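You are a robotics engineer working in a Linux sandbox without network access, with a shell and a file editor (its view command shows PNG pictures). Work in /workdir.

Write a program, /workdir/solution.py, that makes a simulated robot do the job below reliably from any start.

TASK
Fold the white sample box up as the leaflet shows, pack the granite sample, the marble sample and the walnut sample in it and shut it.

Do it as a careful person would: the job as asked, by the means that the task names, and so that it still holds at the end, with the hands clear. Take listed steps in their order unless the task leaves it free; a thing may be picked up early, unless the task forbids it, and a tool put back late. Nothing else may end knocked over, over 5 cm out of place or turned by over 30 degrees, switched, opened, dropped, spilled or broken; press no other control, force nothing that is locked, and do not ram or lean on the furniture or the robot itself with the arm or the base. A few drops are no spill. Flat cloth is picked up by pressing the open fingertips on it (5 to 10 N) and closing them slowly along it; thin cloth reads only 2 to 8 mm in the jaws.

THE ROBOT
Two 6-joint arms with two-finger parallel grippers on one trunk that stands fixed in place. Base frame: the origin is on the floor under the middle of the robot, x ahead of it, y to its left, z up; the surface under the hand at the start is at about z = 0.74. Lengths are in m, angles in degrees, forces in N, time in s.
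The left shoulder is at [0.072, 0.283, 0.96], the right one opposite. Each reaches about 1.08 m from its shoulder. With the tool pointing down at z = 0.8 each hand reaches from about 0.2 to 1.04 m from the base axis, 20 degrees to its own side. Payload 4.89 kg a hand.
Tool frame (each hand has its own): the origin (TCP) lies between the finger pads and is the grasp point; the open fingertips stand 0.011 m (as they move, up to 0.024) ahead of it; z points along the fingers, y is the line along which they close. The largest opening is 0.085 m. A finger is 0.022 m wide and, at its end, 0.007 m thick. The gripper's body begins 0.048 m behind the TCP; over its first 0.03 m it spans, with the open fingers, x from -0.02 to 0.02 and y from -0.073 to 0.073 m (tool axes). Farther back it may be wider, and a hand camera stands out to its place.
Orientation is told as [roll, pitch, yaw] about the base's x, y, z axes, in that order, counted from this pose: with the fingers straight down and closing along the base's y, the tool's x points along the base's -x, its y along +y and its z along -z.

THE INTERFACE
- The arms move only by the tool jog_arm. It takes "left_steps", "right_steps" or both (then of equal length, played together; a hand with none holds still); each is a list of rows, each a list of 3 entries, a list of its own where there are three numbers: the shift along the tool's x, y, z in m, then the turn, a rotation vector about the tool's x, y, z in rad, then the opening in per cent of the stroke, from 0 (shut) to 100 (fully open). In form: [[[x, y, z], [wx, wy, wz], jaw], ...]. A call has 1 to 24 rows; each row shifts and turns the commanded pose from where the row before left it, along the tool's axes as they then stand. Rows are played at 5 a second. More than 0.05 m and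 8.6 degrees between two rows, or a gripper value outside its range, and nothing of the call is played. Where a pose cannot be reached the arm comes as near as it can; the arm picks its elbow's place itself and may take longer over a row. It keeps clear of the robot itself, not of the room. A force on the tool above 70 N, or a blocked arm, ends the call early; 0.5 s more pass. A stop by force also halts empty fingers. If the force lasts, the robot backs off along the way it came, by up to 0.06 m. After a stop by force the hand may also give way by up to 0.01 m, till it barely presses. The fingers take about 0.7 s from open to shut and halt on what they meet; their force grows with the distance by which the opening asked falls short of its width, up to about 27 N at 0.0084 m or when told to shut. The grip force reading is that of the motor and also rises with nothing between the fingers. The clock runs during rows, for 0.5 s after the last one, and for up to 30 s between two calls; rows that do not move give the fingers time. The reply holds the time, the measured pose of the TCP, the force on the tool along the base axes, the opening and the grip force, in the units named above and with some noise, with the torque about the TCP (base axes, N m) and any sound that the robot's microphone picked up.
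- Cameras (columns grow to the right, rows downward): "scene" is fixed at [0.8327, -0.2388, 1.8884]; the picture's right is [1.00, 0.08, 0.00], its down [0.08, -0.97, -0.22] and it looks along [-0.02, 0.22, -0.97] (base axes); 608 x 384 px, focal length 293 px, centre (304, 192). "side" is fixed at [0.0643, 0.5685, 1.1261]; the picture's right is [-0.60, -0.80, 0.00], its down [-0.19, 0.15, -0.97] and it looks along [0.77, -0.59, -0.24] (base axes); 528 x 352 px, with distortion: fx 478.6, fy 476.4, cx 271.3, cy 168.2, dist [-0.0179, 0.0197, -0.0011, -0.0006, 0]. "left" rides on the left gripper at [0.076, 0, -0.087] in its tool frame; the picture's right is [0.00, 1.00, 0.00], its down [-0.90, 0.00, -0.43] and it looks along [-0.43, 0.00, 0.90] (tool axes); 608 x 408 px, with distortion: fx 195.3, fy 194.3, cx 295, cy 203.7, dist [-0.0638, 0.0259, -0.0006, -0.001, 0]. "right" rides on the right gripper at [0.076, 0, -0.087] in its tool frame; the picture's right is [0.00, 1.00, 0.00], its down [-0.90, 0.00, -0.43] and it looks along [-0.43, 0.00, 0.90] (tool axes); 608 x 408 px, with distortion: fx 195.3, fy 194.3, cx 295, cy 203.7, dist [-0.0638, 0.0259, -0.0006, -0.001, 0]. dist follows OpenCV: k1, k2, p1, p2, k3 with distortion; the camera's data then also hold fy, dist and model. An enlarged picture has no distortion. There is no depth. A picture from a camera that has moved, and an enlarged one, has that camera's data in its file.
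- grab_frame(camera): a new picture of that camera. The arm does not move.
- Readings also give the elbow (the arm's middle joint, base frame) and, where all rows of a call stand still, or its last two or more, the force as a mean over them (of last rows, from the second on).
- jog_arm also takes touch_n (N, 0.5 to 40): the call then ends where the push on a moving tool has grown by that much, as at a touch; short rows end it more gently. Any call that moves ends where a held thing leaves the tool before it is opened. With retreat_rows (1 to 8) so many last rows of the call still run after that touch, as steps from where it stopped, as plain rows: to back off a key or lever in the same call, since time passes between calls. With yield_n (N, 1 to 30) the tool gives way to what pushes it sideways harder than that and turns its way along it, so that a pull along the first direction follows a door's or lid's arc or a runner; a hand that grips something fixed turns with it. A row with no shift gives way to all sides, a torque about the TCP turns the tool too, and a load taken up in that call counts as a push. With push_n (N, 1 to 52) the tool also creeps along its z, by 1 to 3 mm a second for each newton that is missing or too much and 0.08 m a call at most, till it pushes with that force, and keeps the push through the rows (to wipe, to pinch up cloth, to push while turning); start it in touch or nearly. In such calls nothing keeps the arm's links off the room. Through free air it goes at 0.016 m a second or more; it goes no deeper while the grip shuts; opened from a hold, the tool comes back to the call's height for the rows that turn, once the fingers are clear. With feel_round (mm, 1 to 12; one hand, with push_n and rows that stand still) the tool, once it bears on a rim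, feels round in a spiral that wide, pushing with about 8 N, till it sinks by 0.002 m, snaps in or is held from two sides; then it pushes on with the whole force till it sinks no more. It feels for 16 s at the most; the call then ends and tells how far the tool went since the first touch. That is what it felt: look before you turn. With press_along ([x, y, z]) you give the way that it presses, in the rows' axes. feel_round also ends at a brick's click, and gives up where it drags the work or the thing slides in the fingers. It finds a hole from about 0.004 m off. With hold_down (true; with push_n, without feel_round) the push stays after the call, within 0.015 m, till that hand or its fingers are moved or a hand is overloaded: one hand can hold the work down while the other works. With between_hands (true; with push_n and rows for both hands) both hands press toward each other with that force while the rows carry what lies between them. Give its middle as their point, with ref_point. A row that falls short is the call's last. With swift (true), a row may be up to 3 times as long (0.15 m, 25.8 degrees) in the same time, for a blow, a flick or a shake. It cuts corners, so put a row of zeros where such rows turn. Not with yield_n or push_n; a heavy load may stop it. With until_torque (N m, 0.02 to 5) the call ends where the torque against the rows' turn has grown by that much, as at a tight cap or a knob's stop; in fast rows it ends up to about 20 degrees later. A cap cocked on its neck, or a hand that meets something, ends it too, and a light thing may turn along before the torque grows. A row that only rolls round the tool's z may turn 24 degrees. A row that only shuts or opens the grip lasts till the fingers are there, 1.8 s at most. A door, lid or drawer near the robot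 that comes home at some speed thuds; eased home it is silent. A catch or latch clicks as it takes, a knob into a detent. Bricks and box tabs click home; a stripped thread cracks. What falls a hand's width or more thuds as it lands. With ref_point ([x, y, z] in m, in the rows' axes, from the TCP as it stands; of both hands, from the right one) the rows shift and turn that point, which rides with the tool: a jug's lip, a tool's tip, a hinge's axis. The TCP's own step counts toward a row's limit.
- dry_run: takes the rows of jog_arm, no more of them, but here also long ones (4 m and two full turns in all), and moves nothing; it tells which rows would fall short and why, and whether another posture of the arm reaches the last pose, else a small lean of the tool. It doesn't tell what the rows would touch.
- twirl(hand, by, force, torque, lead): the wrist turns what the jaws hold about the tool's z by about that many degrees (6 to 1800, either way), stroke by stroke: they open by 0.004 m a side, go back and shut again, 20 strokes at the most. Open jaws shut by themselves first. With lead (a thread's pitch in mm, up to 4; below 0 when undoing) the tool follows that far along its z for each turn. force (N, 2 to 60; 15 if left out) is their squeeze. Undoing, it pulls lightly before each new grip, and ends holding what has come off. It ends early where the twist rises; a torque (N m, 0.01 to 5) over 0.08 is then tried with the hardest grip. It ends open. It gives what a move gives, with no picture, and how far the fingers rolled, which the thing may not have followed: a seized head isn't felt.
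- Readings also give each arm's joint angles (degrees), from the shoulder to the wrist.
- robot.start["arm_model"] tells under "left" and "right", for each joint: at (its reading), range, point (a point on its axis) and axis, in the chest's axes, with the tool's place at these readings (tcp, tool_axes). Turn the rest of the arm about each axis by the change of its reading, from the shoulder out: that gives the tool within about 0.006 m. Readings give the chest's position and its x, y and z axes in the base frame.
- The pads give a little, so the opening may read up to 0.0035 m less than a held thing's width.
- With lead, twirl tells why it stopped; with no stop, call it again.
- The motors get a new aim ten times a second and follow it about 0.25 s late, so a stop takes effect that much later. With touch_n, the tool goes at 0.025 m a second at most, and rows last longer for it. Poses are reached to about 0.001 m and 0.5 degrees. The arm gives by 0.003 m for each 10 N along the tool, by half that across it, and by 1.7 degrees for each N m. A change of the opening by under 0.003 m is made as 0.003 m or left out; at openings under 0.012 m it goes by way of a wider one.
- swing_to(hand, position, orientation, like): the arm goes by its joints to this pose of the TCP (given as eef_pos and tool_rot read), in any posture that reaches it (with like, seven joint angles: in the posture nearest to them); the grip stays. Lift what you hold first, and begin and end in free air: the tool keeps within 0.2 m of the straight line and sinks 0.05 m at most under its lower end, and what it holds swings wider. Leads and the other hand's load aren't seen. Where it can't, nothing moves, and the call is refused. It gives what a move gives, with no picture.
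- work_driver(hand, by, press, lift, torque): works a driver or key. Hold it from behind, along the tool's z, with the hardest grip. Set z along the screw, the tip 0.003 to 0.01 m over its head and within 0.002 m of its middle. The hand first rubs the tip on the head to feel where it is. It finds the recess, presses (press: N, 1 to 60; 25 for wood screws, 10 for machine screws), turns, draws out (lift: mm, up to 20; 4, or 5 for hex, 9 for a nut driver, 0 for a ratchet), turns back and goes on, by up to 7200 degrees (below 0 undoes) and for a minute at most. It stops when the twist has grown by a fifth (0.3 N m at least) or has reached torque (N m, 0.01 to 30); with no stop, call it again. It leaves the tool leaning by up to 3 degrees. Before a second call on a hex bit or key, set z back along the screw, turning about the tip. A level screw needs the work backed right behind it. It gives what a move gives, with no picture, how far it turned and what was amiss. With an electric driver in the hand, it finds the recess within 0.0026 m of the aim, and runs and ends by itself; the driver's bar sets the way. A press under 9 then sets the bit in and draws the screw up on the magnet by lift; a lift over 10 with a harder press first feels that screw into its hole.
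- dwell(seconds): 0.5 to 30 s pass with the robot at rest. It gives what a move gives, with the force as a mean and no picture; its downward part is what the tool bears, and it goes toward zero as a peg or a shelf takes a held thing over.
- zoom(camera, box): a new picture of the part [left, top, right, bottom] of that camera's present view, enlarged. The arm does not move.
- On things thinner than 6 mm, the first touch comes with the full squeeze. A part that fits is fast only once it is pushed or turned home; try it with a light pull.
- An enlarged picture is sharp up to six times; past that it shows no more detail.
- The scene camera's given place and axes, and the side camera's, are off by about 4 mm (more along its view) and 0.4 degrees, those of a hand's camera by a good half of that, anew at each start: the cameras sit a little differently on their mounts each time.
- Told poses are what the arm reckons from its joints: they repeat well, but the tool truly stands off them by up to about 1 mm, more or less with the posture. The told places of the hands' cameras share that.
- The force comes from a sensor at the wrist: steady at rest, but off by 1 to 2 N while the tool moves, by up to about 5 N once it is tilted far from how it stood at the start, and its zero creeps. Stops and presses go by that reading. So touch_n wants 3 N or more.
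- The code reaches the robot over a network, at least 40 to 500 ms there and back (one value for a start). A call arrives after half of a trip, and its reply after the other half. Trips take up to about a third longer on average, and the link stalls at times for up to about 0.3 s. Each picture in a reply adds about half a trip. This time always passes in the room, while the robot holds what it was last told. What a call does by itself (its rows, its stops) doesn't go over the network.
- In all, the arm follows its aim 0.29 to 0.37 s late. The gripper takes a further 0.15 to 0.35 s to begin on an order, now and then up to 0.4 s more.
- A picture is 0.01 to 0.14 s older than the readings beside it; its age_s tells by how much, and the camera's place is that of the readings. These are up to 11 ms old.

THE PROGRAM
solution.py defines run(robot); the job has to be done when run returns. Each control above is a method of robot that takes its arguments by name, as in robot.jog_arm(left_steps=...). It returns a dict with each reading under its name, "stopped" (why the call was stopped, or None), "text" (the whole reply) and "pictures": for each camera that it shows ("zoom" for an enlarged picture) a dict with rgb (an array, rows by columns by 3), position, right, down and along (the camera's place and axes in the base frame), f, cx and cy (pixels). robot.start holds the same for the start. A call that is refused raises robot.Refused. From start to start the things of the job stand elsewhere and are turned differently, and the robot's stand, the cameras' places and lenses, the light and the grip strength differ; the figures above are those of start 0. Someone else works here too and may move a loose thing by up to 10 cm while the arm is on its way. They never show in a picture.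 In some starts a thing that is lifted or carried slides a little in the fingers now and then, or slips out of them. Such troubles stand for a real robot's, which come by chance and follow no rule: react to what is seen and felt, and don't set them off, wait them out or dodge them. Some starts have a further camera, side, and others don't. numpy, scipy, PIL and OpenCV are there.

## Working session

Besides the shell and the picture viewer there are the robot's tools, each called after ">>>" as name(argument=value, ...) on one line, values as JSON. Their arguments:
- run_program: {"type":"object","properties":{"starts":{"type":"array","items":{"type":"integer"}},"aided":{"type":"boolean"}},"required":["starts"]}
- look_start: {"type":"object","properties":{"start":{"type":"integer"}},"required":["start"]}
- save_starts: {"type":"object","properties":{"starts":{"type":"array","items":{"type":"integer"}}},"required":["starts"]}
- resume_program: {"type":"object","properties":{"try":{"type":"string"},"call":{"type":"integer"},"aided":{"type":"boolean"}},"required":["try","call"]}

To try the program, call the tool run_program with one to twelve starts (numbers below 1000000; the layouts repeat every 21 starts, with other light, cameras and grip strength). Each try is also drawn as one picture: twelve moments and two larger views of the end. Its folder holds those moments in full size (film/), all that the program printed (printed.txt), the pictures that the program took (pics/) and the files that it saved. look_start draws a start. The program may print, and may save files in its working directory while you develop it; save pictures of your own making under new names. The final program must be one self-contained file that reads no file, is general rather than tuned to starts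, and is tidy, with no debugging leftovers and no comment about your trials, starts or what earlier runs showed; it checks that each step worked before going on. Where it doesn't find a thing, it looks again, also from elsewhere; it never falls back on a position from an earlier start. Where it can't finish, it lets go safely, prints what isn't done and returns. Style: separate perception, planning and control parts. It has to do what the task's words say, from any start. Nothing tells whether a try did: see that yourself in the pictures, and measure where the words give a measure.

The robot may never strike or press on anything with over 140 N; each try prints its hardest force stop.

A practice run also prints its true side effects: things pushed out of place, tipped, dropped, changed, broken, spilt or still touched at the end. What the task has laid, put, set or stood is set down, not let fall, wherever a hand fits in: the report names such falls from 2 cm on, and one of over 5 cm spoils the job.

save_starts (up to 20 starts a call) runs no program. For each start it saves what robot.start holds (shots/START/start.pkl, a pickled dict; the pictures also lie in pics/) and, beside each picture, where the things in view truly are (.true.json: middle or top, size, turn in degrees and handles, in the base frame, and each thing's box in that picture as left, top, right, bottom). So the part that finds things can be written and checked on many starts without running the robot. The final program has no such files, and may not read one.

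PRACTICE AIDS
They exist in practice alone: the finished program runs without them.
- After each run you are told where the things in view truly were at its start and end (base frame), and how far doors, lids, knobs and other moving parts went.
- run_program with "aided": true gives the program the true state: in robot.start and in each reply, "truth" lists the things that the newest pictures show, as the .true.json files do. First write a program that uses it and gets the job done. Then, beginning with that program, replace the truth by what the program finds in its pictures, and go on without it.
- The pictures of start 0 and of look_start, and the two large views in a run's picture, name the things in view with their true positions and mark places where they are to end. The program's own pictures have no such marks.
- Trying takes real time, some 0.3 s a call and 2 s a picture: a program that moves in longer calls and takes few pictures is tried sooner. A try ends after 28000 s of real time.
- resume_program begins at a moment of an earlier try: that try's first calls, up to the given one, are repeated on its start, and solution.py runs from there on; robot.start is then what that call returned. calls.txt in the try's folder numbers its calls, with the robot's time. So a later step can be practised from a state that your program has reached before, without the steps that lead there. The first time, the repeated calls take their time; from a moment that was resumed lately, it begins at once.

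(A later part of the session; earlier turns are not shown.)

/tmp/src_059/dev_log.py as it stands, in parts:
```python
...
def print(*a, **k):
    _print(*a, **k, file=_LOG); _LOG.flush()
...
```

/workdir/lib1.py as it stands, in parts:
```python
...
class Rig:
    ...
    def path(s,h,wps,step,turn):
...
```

>>> run_program(starts=[44,45,46,47,48,49,50,51,52,53,54,55])

```text
start 44: the program ran to its end; ended at 1100 s after 359 calls; force stops 0; side effects: none; picture: runs/059_start44/film.png
truly, at the start (base frame, m): white sample box middle [0.814, -0.198, 0.741], turned -171.0 degrees; granite sample middle [0.692, 0.131, 0.75], turned 146.0 degrees; white sample box inside top [0.815, -0.2, 0.743], turned -171.0 degrees; marble sample middle [0.974, 0.199, 0.75], turned -53.0 degrees; walnut sample middle [0.985, 0.042, 0.75], turned 130.0 degrees; white sample box right back ear middle [0.717, -0.338, 0.741], turned to 0.0 degrees (shut 90.0, open 0.0); white sample box right side middle [0.698, -0.216, 0.741], turned to 0.0 degrees (shut 90.0, open 0.0); white sample box back wall middle [0.834, -0.32, 0.741], turned to -0.0 degrees (shut 90.0, open 0.0); white sample box right lid wing middle [0.745, -0.456, 0.741], turned to 0.0 degrees (shut 90.0, open 0.0); white sample box right front ear middle [0.678, -0.093, 0.741], turned to 0.0 degrees (shut 90.0, open 0.0); white sample box lid middle [0.852, -0.437, 0.741], turned to 0.0 degrees (shut 90.0, open 0.0); white sample box front wall middle [0.795, -0.076, 0.741], turned to -0.0 degrees (shut 90.0, open 0.0); white sample box left back ear middle [0.95, -0.301, 0.741], turned to 0.0 degrees (shut 90.0, open 0.0); white sample box wall top middle [0.792, -0.052, 0.741], turned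 to 0.0 degrees (shut 90.0, open 0.0); white sample box left side middle [0.931, -0.18, 0.741], turned to 0.0 degrees (shut 90.0, open 0.0); white sample box inner wall middle [0.788, -0.028, 0.741], turned to 0.0 degrees (shut 90.0, open 0.0)
truly, at the end (base frame, m): white sample box middle [0.755, -0.161, 0.741], turned 81.0 degrees; granite sample middle [0.782, -0.189, 0.753], turned 81.0 degrees; white sample box inside top [0.753, -0.161, 0.743], turned 81.0 degrees; marble sample middle [0.792, -0.122, 0.753], turned -99.0 degrees; walnut sample middle [0.707, -0.144, 0.753], turned -8.0 degrees
truly, parts that move: white sample box right back ear turns from 90 (shut) to 0 (open) degrees: 0 at the start, -14.5 to 145.6 on the way, 89.3 at the end; white sample box right side turns from 90 (shut) to 0 (open) degrees: 0 at the start, 0 to 141.3 on the way, 90.1 at the end; white sample box back wall turns from 90 (shut) to 0 (open) degrees: -0 at the start, -0.4 to 90.6 on the way, 87.1 at the end; white sample box right lid wing turns from 90 (shut) to 0 (open) degrees: 0 at the start, 0 to 160.2 on the way, 93.9 at the end; white sample box right front ear turns from 90 (shut) to 0 (open) degrees: 0 at the start, -14.6 to 145.1 on the way, 89.6 at the end; white sample box lid turns from 90 (shut) to 0 (open) degrees: 0 at the start, -3.2 to 93.5 on the way, 93.4 at the end; white sample box front wall turns from 90 (shut) to 0 (open) degrees: -0 at the start, -0.1 to 90.7 on the way, 89.4 at the end; white sample box left back ear turns from 90 (shut) to 0 (open) degrees: 0 at the start, -23.1 to 145.4 on the way, 89.4 at the end
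Trying to pack the granite sample: the left hand missed its grip.
The samples are packed and the box is shut.

start 45: the program ran to its end; ended at 1006 s after 336 calls; force stops 0; side effects: none; picture: runs/059_start45/film.png
truly, at the start (base frame, m): white sample box middle [0.792, -0.175, 0.741], turned -172.0 degrees; granite sample middle [0.697, 0.199, 0.75], turned 95.0 degrees; white sample box inside top [0.792, -0.177, 0.743], turned -172.0 degrees; marble sample middle [0.714, 0.104, 0.75], turned 2.0 degrees; walnut sample middle [0.938, 0.098, 0.75], turned 127.0 degrees; white sample box right side middle [0.675, -0.193, 0.741], turned to 0.0 degrees (shut 90.0, open 0.0); white sample box right back ear middle [0.693, -0.314, 0.741], turned to 0.0 degrees (shut 90.0, open 0.0); white sample box inner wall middle [0.767, -0.005, 0.741], turned to 0.0 degrees (shut 90.0, open 0.0); white sample box right front ear middle [0.657, -0.069, 0.741], turned to 0.0 degrees (shut 90.0, open 0.0); white sample box wall top middle [0.771, -0.029, 0.741], turned to 0.0 degrees (shut 90.0, open 0.0); white sample box back wall middle [0.81, -0.297, 0.741], turned to -0.0 degrees (shut 90.0, open 0.0); white sample box front wall middle [0.774, -0.053, 0.741], turned to -0.0 degrees (shut 90.0, open 0.0); white sample box right lid wing middle [0.72, -0.433, 0.741], turned to 0.0 degrees (shut 90.0, open 0.0); white sample box left front ear middle [0.891, -0.034, 0.741], turned to 0.0 degrees (shut 90.0, open 0.0); white sample box lid middle [0.827, -0.414, 0.741], turned to 0.0 degrees (shut 90.0, open 0.0); white sample box left side middle [0.909, -0.158, 0.741], turned to 0.0 degrees (shut 90.0, open 0.0)
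truly, at the end (base frame, m): white sample box middle [0.748, -0.171, 0.741], turned 82.0 degrees; granite sample middle [0.777, -0.199, 0.753], turned 82.0 degrees; white sample box inside top [0.747, -0.171, 0.743], turned 82.0 degrees; marble sample middle [0.786, -0.13, 0.753], turned 83.0 degrees; walnut sample middle [0.7, -0.152, 0.753], turned -8.0 degrees
truly, parts that move: white sample box right side turns from 90 (shut) to 0 (open) degrees: 0 at the start, -0.6 to 141.7 on the way, 89.7 at the end; white sample box right back ear turns from 90 (shut) to 0 (open) degrees: 0 at the start, -16.1 to 145.7 on the way, 89.3 at the end; white sample box inner wall turns from 90 (shut) to 0 (open) degrees: 0 at the start, 0 to 117 on the way, 100.1 at the end; white sample box right front ear turns from 90 (shut) to 0 (open) degrees: 0 at the start, -16.1 to 144.7 on the way, 89.6 at the end; white sample box wall top turns from 90 (shut) to 0 (open) degrees: 0 at the start, -0.1 to 98.2 on the way, 78.7 at the end; white sample box back wall turns from 90 (shut) to 0 (open) degrees: -0 at the start, -0.6 to 90.6 on the way, 87.1 at the end; white sample box front wall turns from 90 (shut) to 0 (open) degrees: -0 at the start, -0.6 to 90.8 on the way, 89.4 at the end; white sample box right lid wing turns from 90 (shut) to 0 (open) degrees: 0 at the start, -1.4 to 154.5 on the way, 91.9 at the end
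The samples are packed and the box is shut.

start 46: the program ran to its end; ended at 996 s after 372 calls; force stops 0; side effects: none; picture: runs/059_start46/film.png
truly, at the start (base frame, m): white sample box middle [0.807, -0.224, 0.741], turned 150.0 degrees; granite sample middle [0.818, 0.231, 0.75], turned -43.0 degrees; white sample box inside top [0.806, -0.225, 0.743], turned 150.0 degrees; marble sample middle [0.791, 0.068, 0.75], turned -15.0 degrees; walnut sample middle [0.919, 0.037, 0.75], turned -166.0 degrees; white sample box right back ear middle [0.644, -0.271, 0.741], turned to 0.0 degrees (shut 90.0, open 0.0); white sample box right lid wing middle [0.591, -0.38, 0.741], turned to 0.0 degrees (shut 90.0, open 0.0); white sample box right side middle [0.705, -0.164, 0.741], turned to 0.0 degrees (shut 90.0, open 0.0); white sample box back wall middle [0.745, -0.33, 0.741], turned to -0.0 degrees (shut 90.0, open 0.0); white sample box lid middle [0.686, -0.432, 0.741], turned to 0.0 degrees (shut 90.0, open 0.0); white sample box right front ear middle [0.768, -0.056, 0.741], turned to 0.0 degrees (shut 90.0, open 0.0); white sample box lid flap middle [0.629, -0.531, 0.741], turned to 0.0 degrees (shut 90.0, open 0.0)
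truly, at the end (base frame, m): white sample box middle [0.77, -0.176, 0.741], turned 84.0 degrees; granite sample middle [0.802, -0.201, 0.753], turned -95.0 degrees; white sample box inside top [0.769, -0.175, 0.743], turned 84.0 degrees; marble sample middle [0.805, -0.134, 0.753], turned 85.0 degrees; walnut sample middle [0.72, -0.16, 0.753], turned 174.0 degrees
truly, parts that move: white sample box right back ear turns from 90 (shut) to 0 (open) degrees: 0 at the start, -16.3 to 145 on the way, 89.3 at the end; white sample box right lid wing turns from 90 (shut) to 0 (open) degrees: 0 at the start, 0 to 153.5 on the way, 91.3 at the end; white sample box right side turns from 90 (shut) to 0 (open) degrees: 0 at the start, 0 to 141.7 on the way, 89.4 at the end; white sample box back wall turns from 90 (shut) to 0 (open) degrees: -0 at the start, -1.7 to 90.6 on the way, 87.2 at the end; white sample box lid turns from 90 (shut) to 0 (open) degrees: 0 at the start, -3.9 to 94.2 on the way, 94.1 at the end; white sample box right front ear turns from 90 (shut) to 0 (open) degrees: 0 at the start, -16.4 to 145.6 on the way, 89.5 at the end; white sample box lid flap turns from 90 (shut) to 0 (open) degrees: 0 at the start, 0 to 141.7 on the way, 85.5 at the end; white sample box left back ear turns from 90 (shut) to 0 (open) degrees: 0 at the start, -24.1 to 144.9 on the way, 89.4 at the end
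Trying to pack the marble sample: the left hand missed its grip.
The samples are packed and the box is shut.

start 47: the program ran to its end; ended at 996 s after 349 calls; force stops 0; side effects: none; picture: runs/059_start47/film.png
truly, at the start (base frame, m): white sample box middle [0.813, -0.177, 0.741], turned -179.0 degrees; granite sample middle [0.743, 0.199, 0.75], turned -125.0 degrees; white sample box inside top [0.813, -0.179, 0.743], turned -179.0 degrees; marble sample middle [0.848, 0.154, 0.75], turned -177.0 degrees; walnut sample middle [1.019, 0.129, 0.75], turned -128.0 degrees; white sample box right side middle [0.695, -0.178, 0.741], turned to 0.0 degrees (shut 90.0, open 0.0); white sample box right front ear middle [0.694, -0.053, 0.741], turned to 0.0 degrees (shut 90.0, open 0.0); white sample box right back ear middle [0.697, -0.301, 0.741], turned to 0.0 degrees (shut 90.0, open 0.0); white sample box inner wall middle [0.811, -0.004, 0.741], turned to 0.0 degrees (shut 90.0, open 0.0); white sample box wall top middle [0.812, -0.029, 0.741], turned to 0.0 degrees (shut 90.0, open 0.0); white sample box right lid wing middle [0.707, -0.422, 0.741], turned to 0.0 degrees (shut 90.0, open 0.0); white sample box front wall middle [0.812, -0.054, 0.741], turned to -0.0 degrees (shut 90.0, open 0.0); white sample box back wall middle [0.815, -0.3, 0.741], turned to -0.0 degrees (shut 90.0, open 0.0)
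truly, at the end (base frame, m): white sample box middle [0.769, -0.174, 0.741], turned 83.0 degrees; granite sample middle [0.797, -0.201, 0.753], turned -97.0 degrees; white sample box inside top [0.768, -0.174, 0.743], turned 83.0 degrees; marble sample middle [0.803, -0.134, 0.753], turned -97.0 degrees; walnut sample middle [0.717, -0.16, 0.753], turned 173.0 degrees
truly, parts that move: white sample box right side turns from 90 (shut) to 0 (open) degrees: 0 at the start, -0.5 to 142.6 on the way, 89.3 at the end; white sample box right front ear turns from 90 (shut) to 0 (open) degrees: 0 at the start, -17.3 to 145.8 on the way, 89.5 at the end; white sample box right back ear turns from 90 (shut) to 0 (open) degrees: 0 at the start, -17.5 to 145.9 on the way, 89.3 at the end; white sample box inner wall turns from 90 (shut) to 0 (open) degrees: 0 at the start, 0 to 110.2 on the way, 99.2 at the end; white sample box wall top turns from 90 (shut) to 0 (open) degrees: 0 at the start, 0 to 96.9 on the way, 79.7 at the end; white sample box right lid wing turns from 90 (shut) to 0 (open) degrees: 0 at the start, -1.4 to 153.7 on the way, 91.2 at the end; white sample box front wall turns from 90 (shut) to 0 (open) degrees: -0 at the start, -0 to 90.7 on the way, 89.4 at the end; white sample box back wall turns from 90 (shut) to 0 (open) degrees: -0 at the start, -1.4 to 90.6 on the way, 87.2 at the end
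The samples are packed and the box is shut.

start 48: the program ran to its end; ended at 1026 s after 362 calls; force stops 0; side effects: none; picture: runs/059_start48/film.png
truly, at the start (base frame, m): white sample box middle [0.785, -0.009, 0.741], turned 156.0 degrees; granite sample middle [0.672, 0.248, 0.75], turned -157.0 degrees; white sample box inside top [0.784, -0.01, 0.743], turned 156.0 degrees; marble sample middle [0.786, 0.291, 0.75], turned -79.0 degrees; walnut sample middle [0.988, 0.239, 0.75], turned 126.0 degrees; white sample box right back ear middle [0.626, -0.071, 0.741], turned to 0.0 degrees (shut 90.0, open 0.0); white sample box right lid wing middle [0.584, -0.186, 0.741], turned to 0.0 degrees (shut 90.0, open 0.0); white sample box right side middle [0.677, 0.04, 0.741], turned to 0.0 degrees (shut 90.0, open 0.0); white sample box back wall middle [0.733, -0.121, 0.741], turned to -0.0 degrees (shut 90.0, open 0.0); white sample box lid middle [0.685, -0.228, 0.741], turned to 0.0 degrees (shut 90.0, open 0.0); white sample box lid flap middle [0.638, -0.332, 0.741], turned to 0.0 degrees (shut 90.0, open 0.0); white sample box right front ear middle [0.729, 0.154, 0.741], turned to 0.0 degrees (shut 90.0, open 0.0); white sample box left lid wing middle [0.782, -0.276, 0.741], turned to 0.0 degrees (shut 90.0, open 0.0); white sample box left back ear middle [0.841, -0.169, 0.741], turned to 0.0 degrees (shut 90.0, open 0.0); white sample box left side middle [0.892, -0.058, 0.741], turned to 0.0 degrees (shut 90.0, open 0.0); white sample box front wall middle [0.836, 0.104, 0.741], turned to -0.0 degrees (shut 90.0, open 0.0)
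truly, at the end (base frame, m): white sample box middle [0.751, -0.173, 0.741], turned 83.0 degrees; granite sample middle [0.778, -0.198, 0.753], turned -96.0 degrees; white sample box inside top [0.749, -0.173, 0.743], turned 83.0 degrees; marble sample middle [0.789, -0.131, 0.753], turned -94.0 degrees; walnut sample middle [0.701, -0.156, 0.753], turned -7.0 degrees
truly, parts that move: white sample box right back ear turns from 90 (shut) to 0 (open) degrees: 0 at the start, -14.5 to 145.2 on the way, 89.3 at the end; white sample box right lid wing turns from 90 (shut) to 0 (open) degrees: 0 at the start, 0 to 166.2 on the way, 89 at the end; white sample box right side turns from 90 (shut) to 0 (open) degrees: 0 at the start, -1.1 to 141.3 on the way, 89.3 at the end; white sample box back wall turns from 90 (shut) to 0 (open) degrees: -0 at the start, -0.8 to 90.6 on the way, 87.2 at the end; white sample box lid turns from 90 (shut) to 0 (open) degrees: 0 at the start, -3.1 to 93.9 on the way, 93.9 at the end; white sample box lid flap turns from 90 (shut) to 0 (open) degrees: 0 at the start, 0 to 142.1 on the way, 85.7 at the end; white sample box right front ear turns from 90 (shut) to 0 (open) degrees: 0 at the start, -14.5 to 145 on the way, 89.5 at the end; white sample box left lid wing turns from 90 (shut) to 0 (open) degrees: 0 at the start, -0.3 to 163.4 on the way, 97.4 at the end
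Trying to pack the marble sample: the left hand lost what it held.
The samples are packed and the box is shut.

start 49: the program ran to its end; ended at 1030 s after 384 calls; force stops 0; side effects: none; picture: runs/059_start49/film.png
truly, at the start (base frame, m): white sample box middle [0.767, -0.224, 0.741], turned 147.0 degrees; granite sample middle [0.731, 0.086, 0.75], turned -41.0 degrees; white sample box inside top [0.766, -0.226, 0.743], turned 147.0 degrees; marble sample middle [1.0, 0.019, 0.75], turned 55.0 degrees; walnut sample middle [0.878, 0.024, 0.75], turned 115.0 degrees; white sample box lid middle [0.637, -0.428, 0.741], turned to 0.0 degrees (shut 90.0, open 0.0); white sample box left lid wing middle [0.727, -0.489, 0.741], turned to 0.0 degrees (shut 90.0, open 0.0); white sample box back wall middle [0.7, -0.328, 0.741], turned to -0.0 degrees (shut 90.0, open 0.0); white sample box right lid wing middle [0.543, -0.371, 0.741], turned to 0.0 degrees (shut 90.0, open 0.0); white sample box lid flap middle [0.575, -0.523, 0.741], turned to 0.0 degrees (shut 90.0, open 0.0); white sample box left back ear middle [0.8, -0.391, 0.741], turned to 0.0 degrees (shut 90.0, open 0.0); white sample box right front ear middle [0.735, -0.055, 0.741], turned to 0.0 degrees (shut 90.0, open 0.0); white sample box right back ear middle [0.601, -0.264, 0.741], turned to 0.0 degrees (shut 90.0, open 0.0); white sample box right side middle [0.667, -0.161, 0.741], turned to 0.0 degrees (shut 90.0, open 0.0); white sample box left side middle [0.866, -0.288, 0.741], turned to 0.0 degrees (shut 90.0, open 0.0)
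truly, at the end (base frame, m): white sample box middle [0.749, -0.167, 0.741], turned 82.0 degrees; granite sample middle [0.776, -0.193, 0.753], turned -98.0 degrees; white sample box inside top [0.747, -0.166, 0.743], turned 82.0 degrees; marble sample middle [0.789, -0.126, 0.753], turned 83.0 degrees; walnut sample middle [0.699, -0.149, 0.753], turned -8.0 degrees
truly, parts that move: white sample box lid turns from 90 (shut) to 0 (open) degrees: 0 at the start, -2.8 to 93.9 on the way, 93.9 at the end; white sample box left lid wing turns from 90 (shut) to 0 (open) degrees: 0 at the start, 0 to 155.1 on the way, 91.1 at the end; white sample box back wall turns from 90 (shut) to 0 (open) degrees: -0 at the start, -0.6 to 90.6 on the way, 87.2 at the end; white sample box right lid wing turns from 90 (shut) to 0 (open) degrees: 0 at the start, 0 to 156.7 on the way, 92.4 at the end; white sample box lid flap turns from 90 (shut) to 0 (open) degrees: 0 at the start, 0 to 142.8 on the way, 85.7 at the end; white sample box left back ear turns from 90 (shut) to 0 (open) degrees: 0 at the start, -22.5 to 145.6 on the way, 89.3 at the end; white sample box right front ear turns from 90 (shut) to 0 (open) degrees: 0 at the start, -14.3 to 145.3 on the way, 89.5 at the end; white sample box right back ear turns from 90 (shut) to 0 (open) degrees: 0 at the start, -14.2 to 145.9 on the way, 89.3 at the end
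Trying to pack the granite sample: the left hand lost what it held.
The samples are packed and the box is shut.

start 50: the program ran to its end; ended at 1055 s after 345 calls; force stops 0; side effects: none; picture: runs/059_start50/film.png
truly, at the start (base frame, m): white sample box middle [0.805, -0.282, 0.741], turned -154.0 degrees; granite sample middle [0.863, 0.018, 0.75], turned 38.0 degrees; white sample box inside top [0.806, -0.283, 0.743], turned -154.0 degrees; marble sample middle [0.873, 0.203, 0.75], turned 70.0 degrees; walnut sample middle [0.997, 0.064, 0.75], turned 170.0 degrees; white sample box right side middle [0.698, -0.333, 0.741], turned to 0.0 degrees (shut 90.0, open 0.0); white sample box right back ear middle [0.752, -0.443, 0.741], turned to 0.0 degrees (shut 90.0, open 0.0); white sample box right front ear middle [0.644, -0.22, 0.741], turned to 0.0 degrees (shut 90.0, open 0.0); white sample box back wall middle [0.858, -0.393, 0.741], turned to -0.0 degrees (shut 90.0, open 0.0); white sample box right lid wing middle [0.813, -0.549, 0.741], turned to 0.0 degrees (shut 90.0, open 0.0); white sample box front wall middle [0.752, -0.171, 0.741], turned to -0.0 degrees (shut 90.0, open 0.0); white sample box wall top middle [0.741, -0.148, 0.741], turned to 0.0 degrees (shut 90.0, open 0.0); white sample box lid middle [0.909, -0.499, 0.741], turned to 0.0 degrees (shut 90.0, open 0.0); white sample box inner wall middle [0.73, -0.126, 0.741], turned to 0.0 degrees (shut 90.0, open 0.0); white sample box left side middle [0.911, -0.231, 0.741], turned to 0.0 degrees (shut 90.0, open 0.0); white sample box left back ear middle [0.964, -0.341, 0.741], turned to 0.0 degrees (shut 90.0, open 0.0)
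truly, at the end (base frame, m): white sample box middle [0.75, -0.17, 0.741], turned 82.0 degrees; granite sample middle [0.779, -0.197, 0.753], turned 83.0 degrees; white sample box inside top [0.748, -0.17, 0.743], turned 82.0 degrees; marble sample middle [0.789, -0.128, 0.753], turned 83.0 degrees; walnut sample middle [0.701, -0.151, 0.753], turned 172.0 degrees
truly, parts that move: white sample box right side turns from 90 (shut) to 0 (open) degrees: 0 at the start, -0.2 to 142.1 on the way, 89.4 at the end; white sample box right back ear turns from 90 (shut) to 0 (open) degrees: 0 at the start, -17.3 to 146.5 on the way, 89.3 at the end; white sample box right front ear turns from 90 (shut) to 0 (open) degrees: 0 at the start, -17.3 to 145.3 on the way, 89.6 at the end; white sample box back wall turns from 90 (shut) to 0 (open) degrees: -0 at the start, -0.7 to 90.6 on the way, 87.2 at the end; white sample box right lid wing turns from 90 (shut) to 0 (open) degrees: 0 at the start, 0 to 157.5 on the way, 93.5 at the end; white sample box front wall turns from 90 (shut) to 0 (open) degrees: -0 at the start, -0.1 to 90.8 on the way, 89.5 at the end; white sample box wall top turns from 90 (shut) to 0 (open) degrees: 0 at the start, -0.1 to 98.4 on the way, 76.3 at the end; white sample box lid turns from 90 (shut) to 0 (open) degrees: 0 at the start, -3.3 to 93.8 on the way, 93.8 at the end
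The samples are packed and the box is shut.

start 51: the program ran to its end; ended at 1059 s after 367 calls; force stops 0; side effects: none; picture: runs/059_start51/film.png
truly, at the start (base frame, m): white sample box middle [0.778, -0.201, 0.741], turned 178.0 degrees; granite sample middle [0.66, 0.168, 0.75], turned -73.0 degrees; white sample box inside top [0.778, -0.202, 0.743], turned 178.0 degrees; marble sample middle [0.778, 0.126, 0.75], turned 118.0 degrees; walnut sample middle [0.931, 0.078, 0.75], turned 153.0 degrees; white sample box right back ear middle [0.655, -0.318, 0.741], turned to 0.0 degrees (shut 90.0, open 0.0); white sample box right side middle [0.66, -0.196, 0.741], turned to 0.0 degrees (shut 90.0, open 0.0); white sample box right lid wing middle [0.659, -0.44, 0.741], turned to 0.0 degrees (shut 90.0, open 0.0); white sample box back wall middle [0.773, -0.324, 0.741], turned to -0.0 degrees (shut 90.0, open 0.0); white sample box right front ear middle [0.665, -0.071, 0.741], turned to 0.0 degrees (shut 90.0, open 0.0); white sample box lid middle [0.768, -0.442, 0.741], turned to 0.0 degrees (shut 90.0, open 0.0); white sample box front wall middle [0.783, -0.078, 0.741], turned to -0.0 degrees (shut 90.0, open 0.0); white sample box wall top middle [0.784, -0.053, 0.741], turned to 0.0 degrees (shut 90.0, open 0.0); white sample box inner wall middle [0.785, -0.028, 0.741], turned to 0.0 degrees (shut 90.0, open 0.0); white sample box left back ear middle [0.89, -0.328, 0.741], turned to 0.0 degrees (shut 90.0, open 0.0); white sample box left side middle [0.896, -0.206, 0.741], turned to 0.0 degrees (shut 90.0, open 0.0)
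truly, at the end (base frame, m): white sample box middle [0.748, -0.177, 0.741], turned 83.0 degrees; granite sample middle [0.778, -0.203, 0.753], turned -97.0 degrees; white sample box inside top [0.746, -0.176, 0.743], turned 83.0 degrees; marble sample middle [0.784, -0.135, 0.753], turned 83.0 degrees; walnut sample middle [0.696, -0.16, 0.753], turned 173.0 degrees; white sample box left back ear middle [0.641, -0.236, 0.763], turned to 89.4 degrees (shut 90.0, open 0.0)
truly, parts that move: white sample box right back ear turns from 90 (shut) to 0 (open) degrees: 0 at the start, -13.4 to 145.6 on the way, 89.5 at the end; white sample box right side turns from 90 (shut) to 0 (open) degrees: 0 at the start, -1.3 to 140.8 on the way, 89.3 at the end; white sample box right lid wing turns from 90 (shut) to 0 (open) degrees: 0 at the start, 0 to 149.7 on the way, 89 at the end; white sample box back wall turns from 90 (shut) to 0 (open) degrees: -0 at the start, -0.5 to 90.6 on the way, 88 at the end; white sample box right front ear turns from 90 (shut) to 0 (open) degrees: 0 at the start, -13.5 to 145.7 on the way, 89.5 at the end; white sample box lid turns from 90 (shut) to 0 (open) degrees: 0 at the start, -2.9 to 93.2 on the way, 93.2 at the end; white sample box front wall turns from 90 (shut) to 0 (open) degrees: -0 at the start, -0.1 to 90.7 on the way, 89.4 at the end; white sample box wall top turns from 90 (shut) to 0 (open) degrees: 0 at the start, -0.1 to 97.8 on the way, 81.7 at the end
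Trying to pack the walnut sample: the left hand missed its grip.
The samples are packed and the box is shut.

start 52: the program ran to its end; ended at 961 s after 339 calls; force stops 0; side effects: none; picture: runs/059_start52/film.png
truly, at the start (base frame, m): white sample box middle [0.832, -0.105, 0.741], turned -179.0 degrees; granite sample middle [0.682, 0.089, 0.75], turned -164.0 degrees; white sample box inside top [0.832, -0.107, 0.743], turned -179.0 degrees; marble sample middle [0.802, 0.189, 0.75], turned -17.0 degrees; walnut sample middle [0.917, 0.185, 0.75], turned 68.0 degrees; white sample box right back ear middle [0.716, -0.23, 0.741], turned to 0.0 degrees (shut 90.0, open 0.0); white sample box right side middle [0.713, -0.107, 0.741], turned to 0.0 degrees (shut 90.0, open 0.0); white sample box right lid wing middle [0.727, -0.351, 0.741], turned to 0.0 degrees (shut 90.0, open 0.0); white sample box back wall middle [0.833, -0.229, 0.741], turned to -0.0 degrees (shut 90.0, open 0.0); white sample box right front ear middle [0.712, 0.018, 0.741], turned to 0.0 degrees (shut 90.0, open 0.0); white sample box lid middle [0.835, -0.347, 0.741], turned to 0.0 degrees (shut 90.0, open 0.0); white sample box lid flap middle [0.837, -0.46, 0.741], turned to 0.0 degrees (shut 90.0, open 0.0); white sample box front wall middle [0.83, 0.018, 0.741], turned to -0.0 degrees (shut 90.0, open 0.0); white sample box inner wall middle [0.829, 0.067, 0.741], turned to 0.0 degrees (shut 90.0, open 0.0); white sample box wall top middle [0.829, 0.043, 0.741], turned to 0.0 degrees (shut 90.0, open 0.0)
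truly, at the end (base frame, m): white sample box middle [0.75, -0.177, 0.741], turned 84.0 degrees; granite sample middle [0.778, -0.203, 0.753], turned -96.0 degrees; white sample box inside top [0.748, -0.177, 0.743], turned 84.0 degrees; marble sample middle [0.787, -0.135, 0.753], turned 84.0 degrees; walnut sample middle [0.701, -0.162, 0.753], turned -6.0 degrees; white sample box left back ear middle [0.644, -0.237, 0.763], turned to 89.3 degrees (shut 90.0, open 0.0)
truly, parts that move: white sample box right back ear turns from 90 (shut) to 0 (open) degrees: 0 at the start, -14.6 to 145.5 on the way, 89.3 at the end; white sample box right side turns from 90 (shut) to 0 (open) degrees: 0 at the start, -0.1 to 141.4 on the way, 89.4 at the end; white sample box right lid wing turns from 90 (shut) to 0 (open) degrees: 0 at the start, 0 to 152.6 on the way, 90.9 at the end; white sample box back wall turns from 90 (shut) to 0 (open) degrees: -0 at the start, -0.7 to 90.6 on the way, 87.1 at the end; white sample box right front ear turns from 90 (shut) to 0 (open) degrees: 0 at the start, -14.6 to 145.1 on the way, 89.5 at the end; white sample box lid turns from 90 (shut) to 0 (open) degrees: 0 at the start, -2.4 to 93.6 on the way, 93.5 at the end; white sample box lid flap turns from 90 (shut) to 0 (open) degrees: 0 at the start, 0 to 141.8 on the way, 86 at the end; white sample box front wall turns from 90 (shut) to 0 (open) degrees: -0 at the start, -0.1 to 90.7 on the way, 89.4 at the end
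The samples are packed and the box is shut.

start 53: the program ran to its end; ended at 928 s after 344 calls; force stops 0; side effects: none; picture: runs/059_start53/film.png
truly, at the start (base frame, m): white sample box middle [0.751, -0.163, 0.741], turned -159.0 degrees; granite sample middle [0.806, 0.097, 0.75], turned 115.0 degrees; white sample box inside top [0.751, -0.165, 0.743], turned -159.0 degrees; marble sample middle [0.949, 0.192, 0.75], turned 12.0 degrees; walnut sample middle [0.972, 0.099, 0.75], turned -96.0 degrees; white sample box right side middle [0.641, -0.206, 0.741], turned to 0.0 degrees (shut 90.0, open 0.0); white sample box right front ear middle [0.596, -0.089, 0.741], turned to 0.0 degrees (shut 90.0, open 0.0); white sample box right back ear middle [0.685, -0.32, 0.741], turned to 0.0 degrees (shut 90.0, open 0.0); white sample box inner wall middle [0.689, -0.002, 0.741], turned to 0.0 degrees (shut 90.0, open 0.0); white sample box front wall middle [0.706, -0.048, 0.741], turned to -0.0 degrees (shut 90.0, open 0.0); white sample box wall top middle [0.698, -0.025, 0.741], turned to 0.0 degrees (shut 90.0, open 0.0); white sample box left front ear middle [0.816, -0.004, 0.741], turned to 0.0 degrees (shut 90.0, open 0.0); white sample box back wall middle [0.795, -0.278, 0.741], turned to -0.0 degrees (shut 90.0, open 0.0)
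truly, at the end (base frame, m): white sample box middle [0.752, -0.169, 0.741], turned 82.0 degrees; granite sample middle [0.78, -0.197, 0.753], turned 82.0 degrees; white sample box inside top [0.75, -0.169, 0.743], turned 82.0 degrees; marble sample middle [0.794, -0.129, 0.753], turned 83.0 degrees; walnut sample middle [0.704, -0.152, 0.753], turned 172.0 degrees
truly, parts that move: white sample box right side turns from 90 (shut) to 0 (open) degrees: 0 at the start, -0.6 to 140.6 on the way, 89.2 at the end; white sample box right front ear turns from 90 (shut) to 0 (open) degrees: 0 at the start, -13 to 145.9 on the way, 89.5 at the end; white sample box right back ear turns from 90 (shut) to 0 (open) degrees: 0 at the start, -13 to 145.2 on the way, 89.3 at the end; white sample box inner wall turns from 90 (shut) to 0 (open) degrees: 0 at the start, 0 to 110.5 on the way, 97.4 at the end; white sample box front wall turns from 90 (shut) to 0 (open) degrees: -0 at the start, -0 to 90.7 on the way, 89.4 at the end; white sample box wall top turns from 90 (shut) to 0 (open) degrees: 0 at the start, -0.1 to 98.4 on the way, 81.6 at the end; white sample box left front ear turns from 90 (shut) to 0 (open) degrees: 0 at the start, -23.5 to 145.6 on the way, 89.5 at the end; white sample box back wall turns from 90 (shut) to 0 (open) degrees: -0 at the start, -0.4 to 90.6 on the way, 87 at the end
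The samples are packed and the box is shut.

start 54: the program ran to its end; ended at 1138 s after 350 calls; force stops 0; side effects: none; picture: runs/059_start54/film.png
truly, at the start (base frame, m): white sample box middle [0.742, -0.22, 0.741], turned -173.0 degrees; granite sample middle [0.722, 0.051, 0.75], turned 150.0 degrees; white sample box inside top [0.742, -0.221, 0.743], turned -173.0 degrees; marble sample middle [0.953, -0.018, 0.75], turned 87.0 degrees; walnut sample middle [0.839, 0.107, 0.75], turned -145.0 degrees; white sample box right side middle [0.625, -0.235, 0.741], turned to 0.0 degrees (shut 90.0, open 0.0); white sample box right back ear middle [0.641, -0.356, 0.741], turned to 0.0 degrees (shut 90.0, open 0.0); white sample box right front ear middle [0.609, -0.11, 0.741], turned to 0.0 degrees (shut 90.0, open 0.0); white sample box back wall middle [0.758, -0.342, 0.741], turned to -0.0 degrees (shut 90.0, open 0.0); white sample box right lid wing middle [0.665, -0.476, 0.741], turned to 0.0 degrees (shut 90.0, open 0.0); white sample box front wall middle [0.727, -0.097, 0.741], turned to -0.0 degrees (shut 90.0, open 0.0); white sample box wall top middle [0.723, -0.073, 0.741], turned to 0.0 degrees (shut 90.0, open 0.0); white sample box lid middle [0.773, -0.459, 0.741], turned to 0.0 degrees (shut 90.0, open 0.0); white sample box inner wall middle [0.72, -0.049, 0.741], turned to 0.0 degrees (shut 90.0, open 0.0); white sample box left side middle [0.859, -0.205, 0.741], turned to 0.0 degrees (shut 90.0, open 0.0); white sample box left back ear middle [0.874, -0.327, 0.741], turned to 0.0 degrees (shut 90.0, open 0.0)
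truly, at the end (base frame, m): white sample box middle [0.75, -0.169, 0.741], turned 84.0 degrees; granite sample middle [0.78, -0.194, 0.753], turned 84.0 degrees; white sample box inside top [0.749, -0.168, 0.743], turned 84.0 degrees; marble sample middle [0.79, -0.128, 0.753], turned 85.0 degrees; walnut sample middle [0.701, -0.152, 0.753], turned 174.0 degrees
truly, parts that move: white sample box right side turns from 90 (shut) to 0 (open) degrees: 0 at the start, -0.2 to 141.2 on the way, 89.3 at the end; white sample box right back ear turns from 90 (shut) to 0 (open) degrees: 0 at the start, -14.2 to 145.4 on the way, 89.4 at the end; white sample box right front ear turns from 90 (shut) to 0 (open) degrees: 0 at the start, -14.2 to 145.1 on the way, 89.5 at the end; white sample box back wall turns from 90 (shut) to 0 (open) degrees: -0 at the start, -0.8 to 90.6 on the way, 88 at the end; white sample box right lid wing turns from 90 (shut) to 0 (open) degrees: 0 at the start, 0 to 156.4 on the way, 92.7 at the end; white sample box front wall turns from 90 (shut) to 0 (open) degrees: -0 at the start, -0.1 to 90.7 on the way, 89.4 at the end; white sample box wall top turns from 90 (shut) to 0 (open) degrees: 0 at the start, -0.1 to 98.3 on the way, 79.7 at the end; white sample box lid turns from 90 (shut) to 0 (open) degrees: 0 at the start, -3.6 to 93.1 on the way, 93.1 at the end
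The samples are packed and the box is shut.

start 55: the program ran to its end; ended at 1056 s after 360 calls; force stops 0; side effects: none; picture: runs/059_start55/film.png
truly, at the start (base frame, m): white sample box middle [0.813, -0.255, 0.741], turned 158.0 degrees; granite sample middle [0.915, 0.069, 0.75], turned 6.0 degrees; white sample box inside top [0.812, -0.256, 0.743], turned 158.0 degrees; marble sample middle [1.035, -0.047, 0.75], turned -176.0 degrees; walnut sample middle [0.821, 0.057, 0.75], turned -169.0 degrees; white sample box right back ear middle [0.658, -0.324, 0.741], turned to 0.0 degrees (shut 90.0, open 0.0); white sample box right lid wing middle [0.621, -0.44, 0.741], turned to 0.0 degrees (shut 90.0, open 0.0); white sample box right side middle [0.703, -0.21, 0.741], turned to 0.0 degrees (shut 90.0, open 0.0); white sample box back wall middle [0.767, -0.369, 0.741], turned to -0.0 degrees (shut 90.0, open 0.0); white sample box lid middle [0.723, -0.478, 0.741], turned to 0.0 degrees (shut 90.0, open 0.0); white sample box lid flap middle [0.68, -0.584, 0.741], turned to 0.0 degrees (shut 90.0, open 0.0); white sample box right front ear middle [0.751, -0.094, 0.741], turned to 0.0 degrees (shut 90.0, open 0.0); white sample box left lid wing middle [0.822, -0.522, 0.741], turned to 0.0 degrees (shut 90.0, open 0.0); white sample box left back ear middle [0.876, -0.413, 0.741], turned to 0.0 degrees (shut 90.0, open 0.0); white sample box front wall middle [0.859, -0.14, 0.741], turned to -0.0 degrees (shut 90.0, open 0.0); white sample box left side middle [0.923, -0.299, 0.741], turned to 0.0 degrees (shut 90.0, open 0.0)
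truly, at the end (base frame, m): white sample box middle [0.75, -0.176, 0.741], turned 83.0 degrees; granite sample middle [0.775, -0.203, 0.753], turned 83.0 degrees; white sample box inside top [0.748, -0.176, 0.743], turned 83.0 degrees; marble sample middle [0.787, -0.136, 0.753], turned -95.0 degrees; walnut sample middle [0.699, -0.159, 0.753], turned 173.0 degrees; white sample box left back ear middle [0.643, -0.236, 0.763], turned to 89.4 degrees (shut 90.0, open 0.0)
truly, parts that move: white sample box right back ear turns from 90 (shut) to 0 (open) degrees: 0 at the start, -17.7 to 145.7 on the way, 89.3 at the end; white sample box right lid wing turns from 90 (shut) to 0 (open) degrees: 0 at the start, 0 to 151.5 on the way, 90.2 at the end; white sample box right side turns from 90 (shut) to 0 (open) degrees: 0 at the start, -0.2 to 142.2 on the way, 89.7 at the end; white sample box back wall turns from 90 (shut) to 0 (open) degrees: -0 at the start, -0.6 to 90.6 on the way, 87.2 at the end; white sample box lid turns from 90 (shut) to 0 (open) degrees: 0 at the start, -2.9 to 93.8 on the way, 93.8 at the end; white sample box lid flap turns from 90 (shut) to 0 (open) degrees: 0 at the start, 0 to 141.3 on the way, 85.8 at the end; white sample box right front ear turns from 90 (shut) to 0 (open) degrees: 0 at the start, -17.7 to 144.8 on the way, 89.5 at the end; white sample box left lid wing turns from 90 (shut) to 0 (open) degrees: 0 at the start, -0.5 to 162.1 on the way, 96.5 at the end
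The samples are packed and the box is shut.
```

```bash
cd /workdir && ls runs/059_start45 runs/059_start45/film && ls runs/059_start45/pics | tail -6 && cmp solution.py runs/059_start45/solution.py && echo same && for d in runs/059_*; do echo "$d: $(tr '\n' ' ' < $d/printed.txt)"; done
python3 - <<'EOF'
import cv2, glob, numpy as np
tiles=[]
for s in range(44,56):
    ps=sorted(glob.glob(f'runs/059_start{s}/pics/*.png'))[-2:]
    row=[]
    for p in ps:
        im=cv2.imread(p)[20:300,170:450]
        row.append(im)
    t=np.hstack(row).copy(); cv2.putText(t,str(s),(4,20),0,0.7,(0,255,255),2); tiles.append(t)
cv2.imwrite('/tmp/end059.png',np.vstack([np.hstack(tiles[i:i+3]) for i in range(0,12,3)]))
EOF
```

```text
runs/059_start45:
calls.txt
film
film.png
pics
printed.txt
solution.py

runs/059_start45/film:
00_0s.png
01_42s.png
02_69s.png
03_119s.png
04_164s.png
05_239s.png
06_308s.png
07_428s.png
08_536s.png
09_737s.png
10_870s.png
11_1006s.png
362_left.json
362_left.png
385_right.json
385_right.png
386_left.json
386_left.png
same
runs/059_start44: Trying to pack the granite sample: the left hand missed its grip. The samples are packed and the box is shut. 
runs/059_start45: The samples are packed and the box is shut. 
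runs/059_start46: Trying to pack the marble sample: the left hand missed its grip. The samples are packed and the box is shut. 
runs/059_start47: The samples are packed and the box is shut. 
runs/059_start48: Trying to pack the marble sample: the left hand lost what it held. The samples are packed and the box is shut. 
runs/059_start49: Trying to pack the granite sample: the left hand lost what it held. The samples are packed and the box is shut. 
runs/059_start50: The samples are packed and the box is shut. 
runs/059_start51: Trying to pack the walnut sample: the left hand missed its grip. The samples are packed and the box is shut. 
runs/059_start52: The samples are packed and the box is shut. 
runs/059_start53: The samples are packed and the box is shut. 
runs/059_start54: The samples are packed and the box is shut. 
runs/059_start55: The samples are packed and the box is shut. 
```

View /tmp/end059.png

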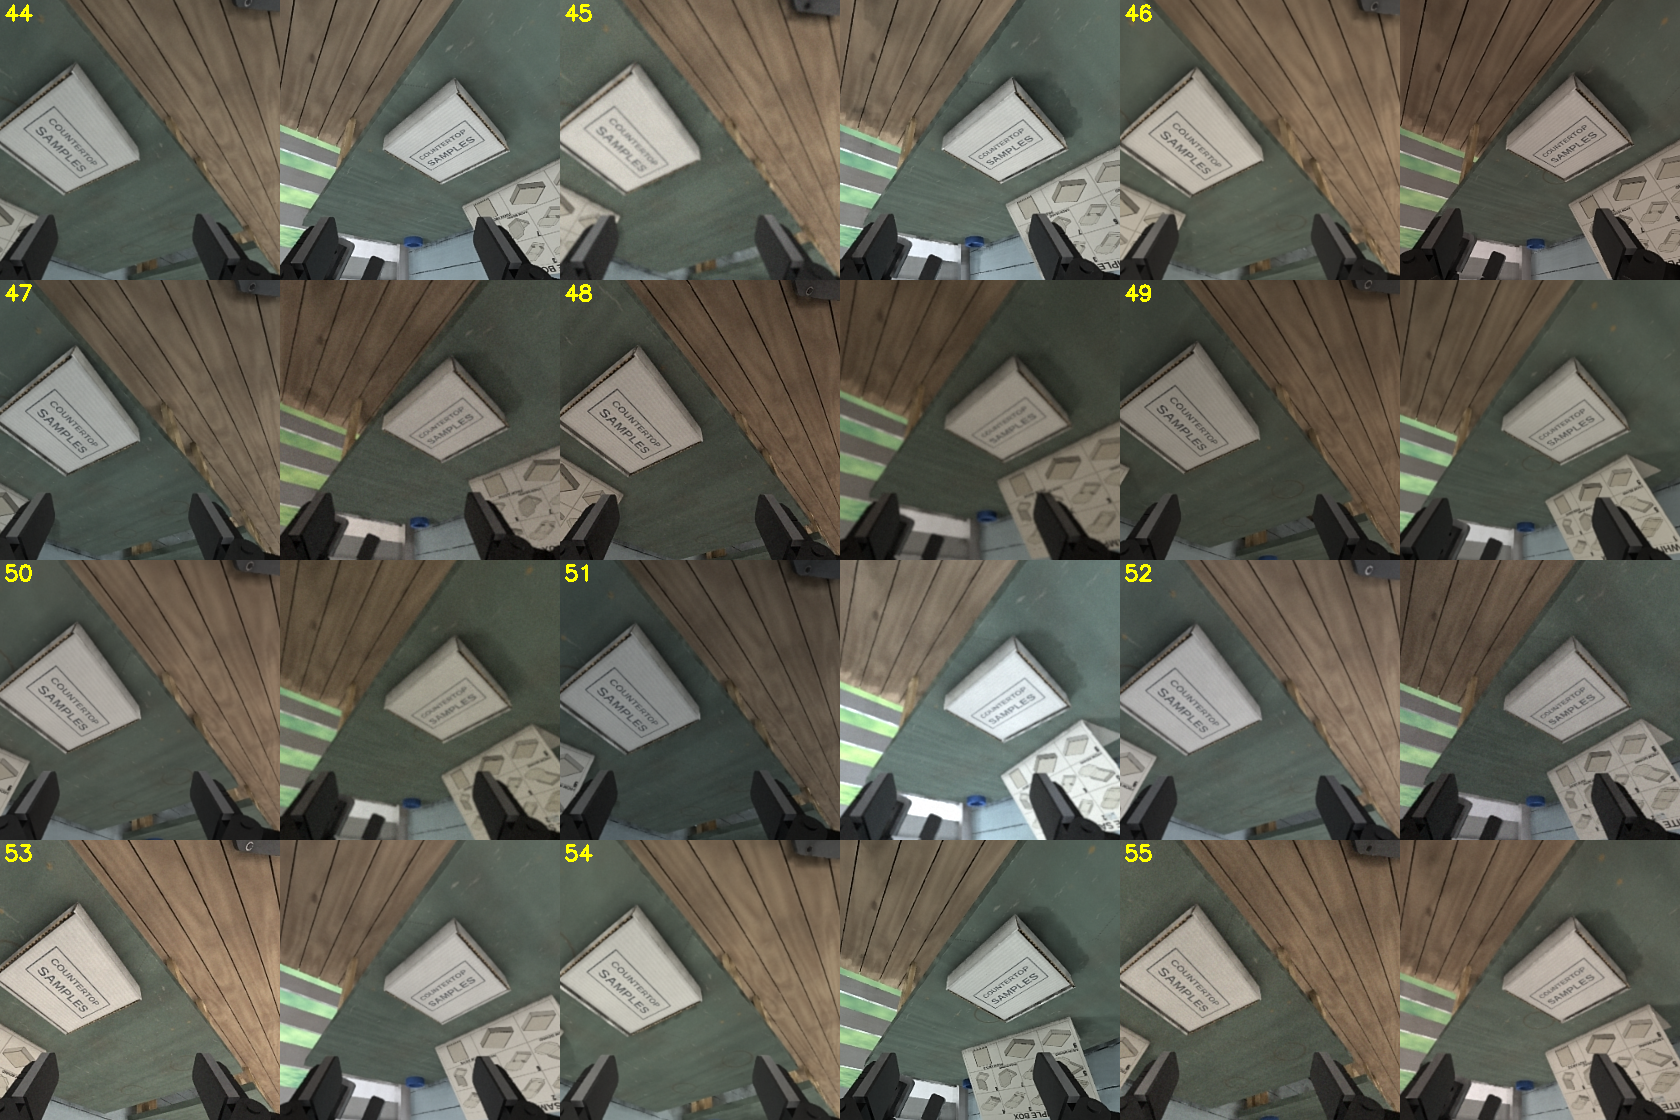

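View /workdir/runs/059_start48/film.png

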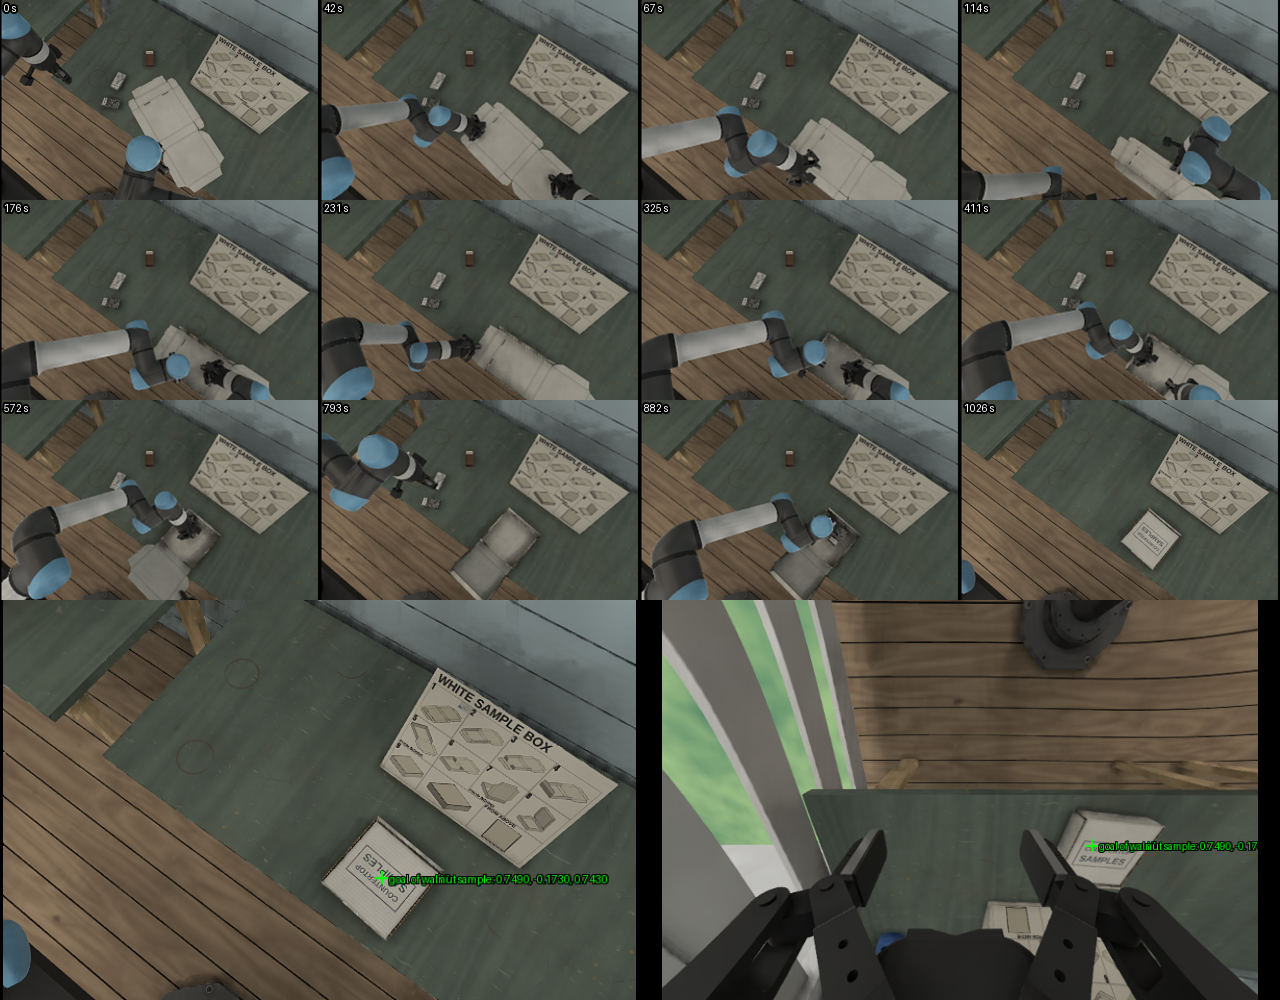

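```bash
cd /workdir && python3 - <<'EOF'
import cv2, glob, numpy as np, os
rows=[]
for s in (44,46,48,49,51):
    ps=sorted(glob.glob(f'runs/059_start{s}/pics/*.png'))
    print(s,[os.path.basename(p)[:-4] for p in ps[-30:]])
EOF
grep -nE "open\(|pickle|truth|start [0-9]|trial|run [0-9]|import " solution.py; grep -n "#" solution.py | grep -v "=====" | cut -c1-150
```

```text
44 ['210_right', '211_left', '234_right', '235_left', '258_right', '259_left', '282_right', '283_left', '299_right', '300_left', '304_left', '307_left', '316_right', '317_left', '320_left', '323_left', '328_left', '336_left', '339_left', '343_left', '351_left', '360_left', '363_left', '367_left', '374_right', '375_left', '385_right', '386_left', '409_right', '410_left']
46 ['225_left', '235_right', '236_left', '258_right', '259_left', '282_right', '283_left', '306_right', '307_left', '323_right', '324_left', '327_left', '330_left', '334_left', '342_left', '345_left', '354_right', '355_left', '358_left', '362_left', '366_left', '373_left', '376_left', '380_left', '387_right', '388_left', '397_right', '398_left', '421_right', '422_left']
48 ['238_right', '239_left', '262_right', '263_left', '286_right', '287_left', '303_right', '304_left', '307_left', '310_left', '313_left', '317_left', '325_left', '328_left', '332_left', '340_right', '341_left', '344_left', '347_left', '350_left', '354_left', '362_left', '365_left', '369_left', '375_right', '376_left', '387_right', '388_left', '412_right', '413_left']
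49 ['254_right', '255_left', '278_right', '279_left', '302_right', '303_left', '319_right', '320_left', '323_left', '326_left', '331_left', '339_right', '340_left', '343_left', '346_left', '349_left', '353_left', '361_left', '370_left', '373_left', '377_left', '385_left', '388_left', '392_left', '398_right', '399_left', '410_right', '411_left', '434_right', '435_left']
51 ['216_left', '239_right', '240_left', '264_right', '265_left', '288_right', '289_left', '305_right', '306_left', '310_left', '312_left', '315_left', '319_left', '326_left', '329_left', '334_left', '341_left', '350_left', '353_left', '364_right', '365_left', '368_left', '371_left', '376_left', '382_right', '383_left', '393_right', '394_left', '417_right', '418_left']
7:import re
8:from contextlib import suppress
9:from functools import partial
11:import cv2
12:import numpy as np
13:from scipy import linalg, ndimage
14:from scipy.spatial.transform import Rotation
418:            trials = [box.folded(front=angle, rim=rim, inner=inner) for rim, inner in ROLLED
422:            trials = [box.folded(**{name: angle}) for angle in np.arange(-24, most, step)]
426:                trials.append(box.folded(back=back, lid=slope - back))
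427:        box = max([box] + trials, key=lambda trial: agreement(views, trial) + 1.5 * (trial is box))
946:def way_to_open(box, place, obstacles):
1554:            self.drag_stray(top, way_to_open(box, place, obstacles))
31:# Geometry and what is known about the things
89:SEEN_FROM_ABOVE = ((88, 44), (100, 50), (94, 34), (94, 22))  # lying low, lying high, leaning, on its edge
91:# panel: (the panel it hangs on, a point of the crease, the way it points when flat)
149:        self.slope = self.angles['back'] + self.angles['lid']  # the lid's: 0 when flat and open, 180 when shut
208:# Perception
301:ROLLED = ((0, 0), (12, 25), (25, 50), (37, 72), (82, 97))  # rim and inner wall bend together
302:SWUNG = ((40, 85, 140, 180), (38, 47, 85, 90))  # slopes of a lid that has been swung over, and its back wall's angles
519:    return Edge(xs[best[1]] - 2, headings[best[0]])  # blur spreads the floor's strong hue on to the table
649:# Planning
655:# While a crease is folded, the other hand holds the box down: that hand, u, v, its heading and its lean.
669:# Ways to take the flap, the best first: hand, lean and flip.
671:# Places in the box for the samples: u, v and the way their length points in the box frame.
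745:# Fingers that reach down over a wall of the tray, in the box frame.
955:# Control
959:STIFFNESS = 2.2  # N for each mm that a fingertip is pressed on
1045:                # Card that springs off a finger is reported like this, too; note() has checked the grip.
1112:# The job
1121:SPRUNG_BACK = {'back': 43, 'lid': 24}  # where the lid rests if it is let go before its flap is in
1122:RAISED = 72.0  # a crease that rests at this angle or more counts as folded
1123:CREEP = 10.0  # seconds for which an overbent crease is held, so that it takes a set
1135:    # ---- looking
1201:    # ---- folding
1452:        if self.measure(*LID_PARTS).angles[name] < 55:  # seen nearly edge-on, it may read well short of its angle
1455:    # ---- packing
1583:    # ---- shutting
1657:    # ---- the whole
```

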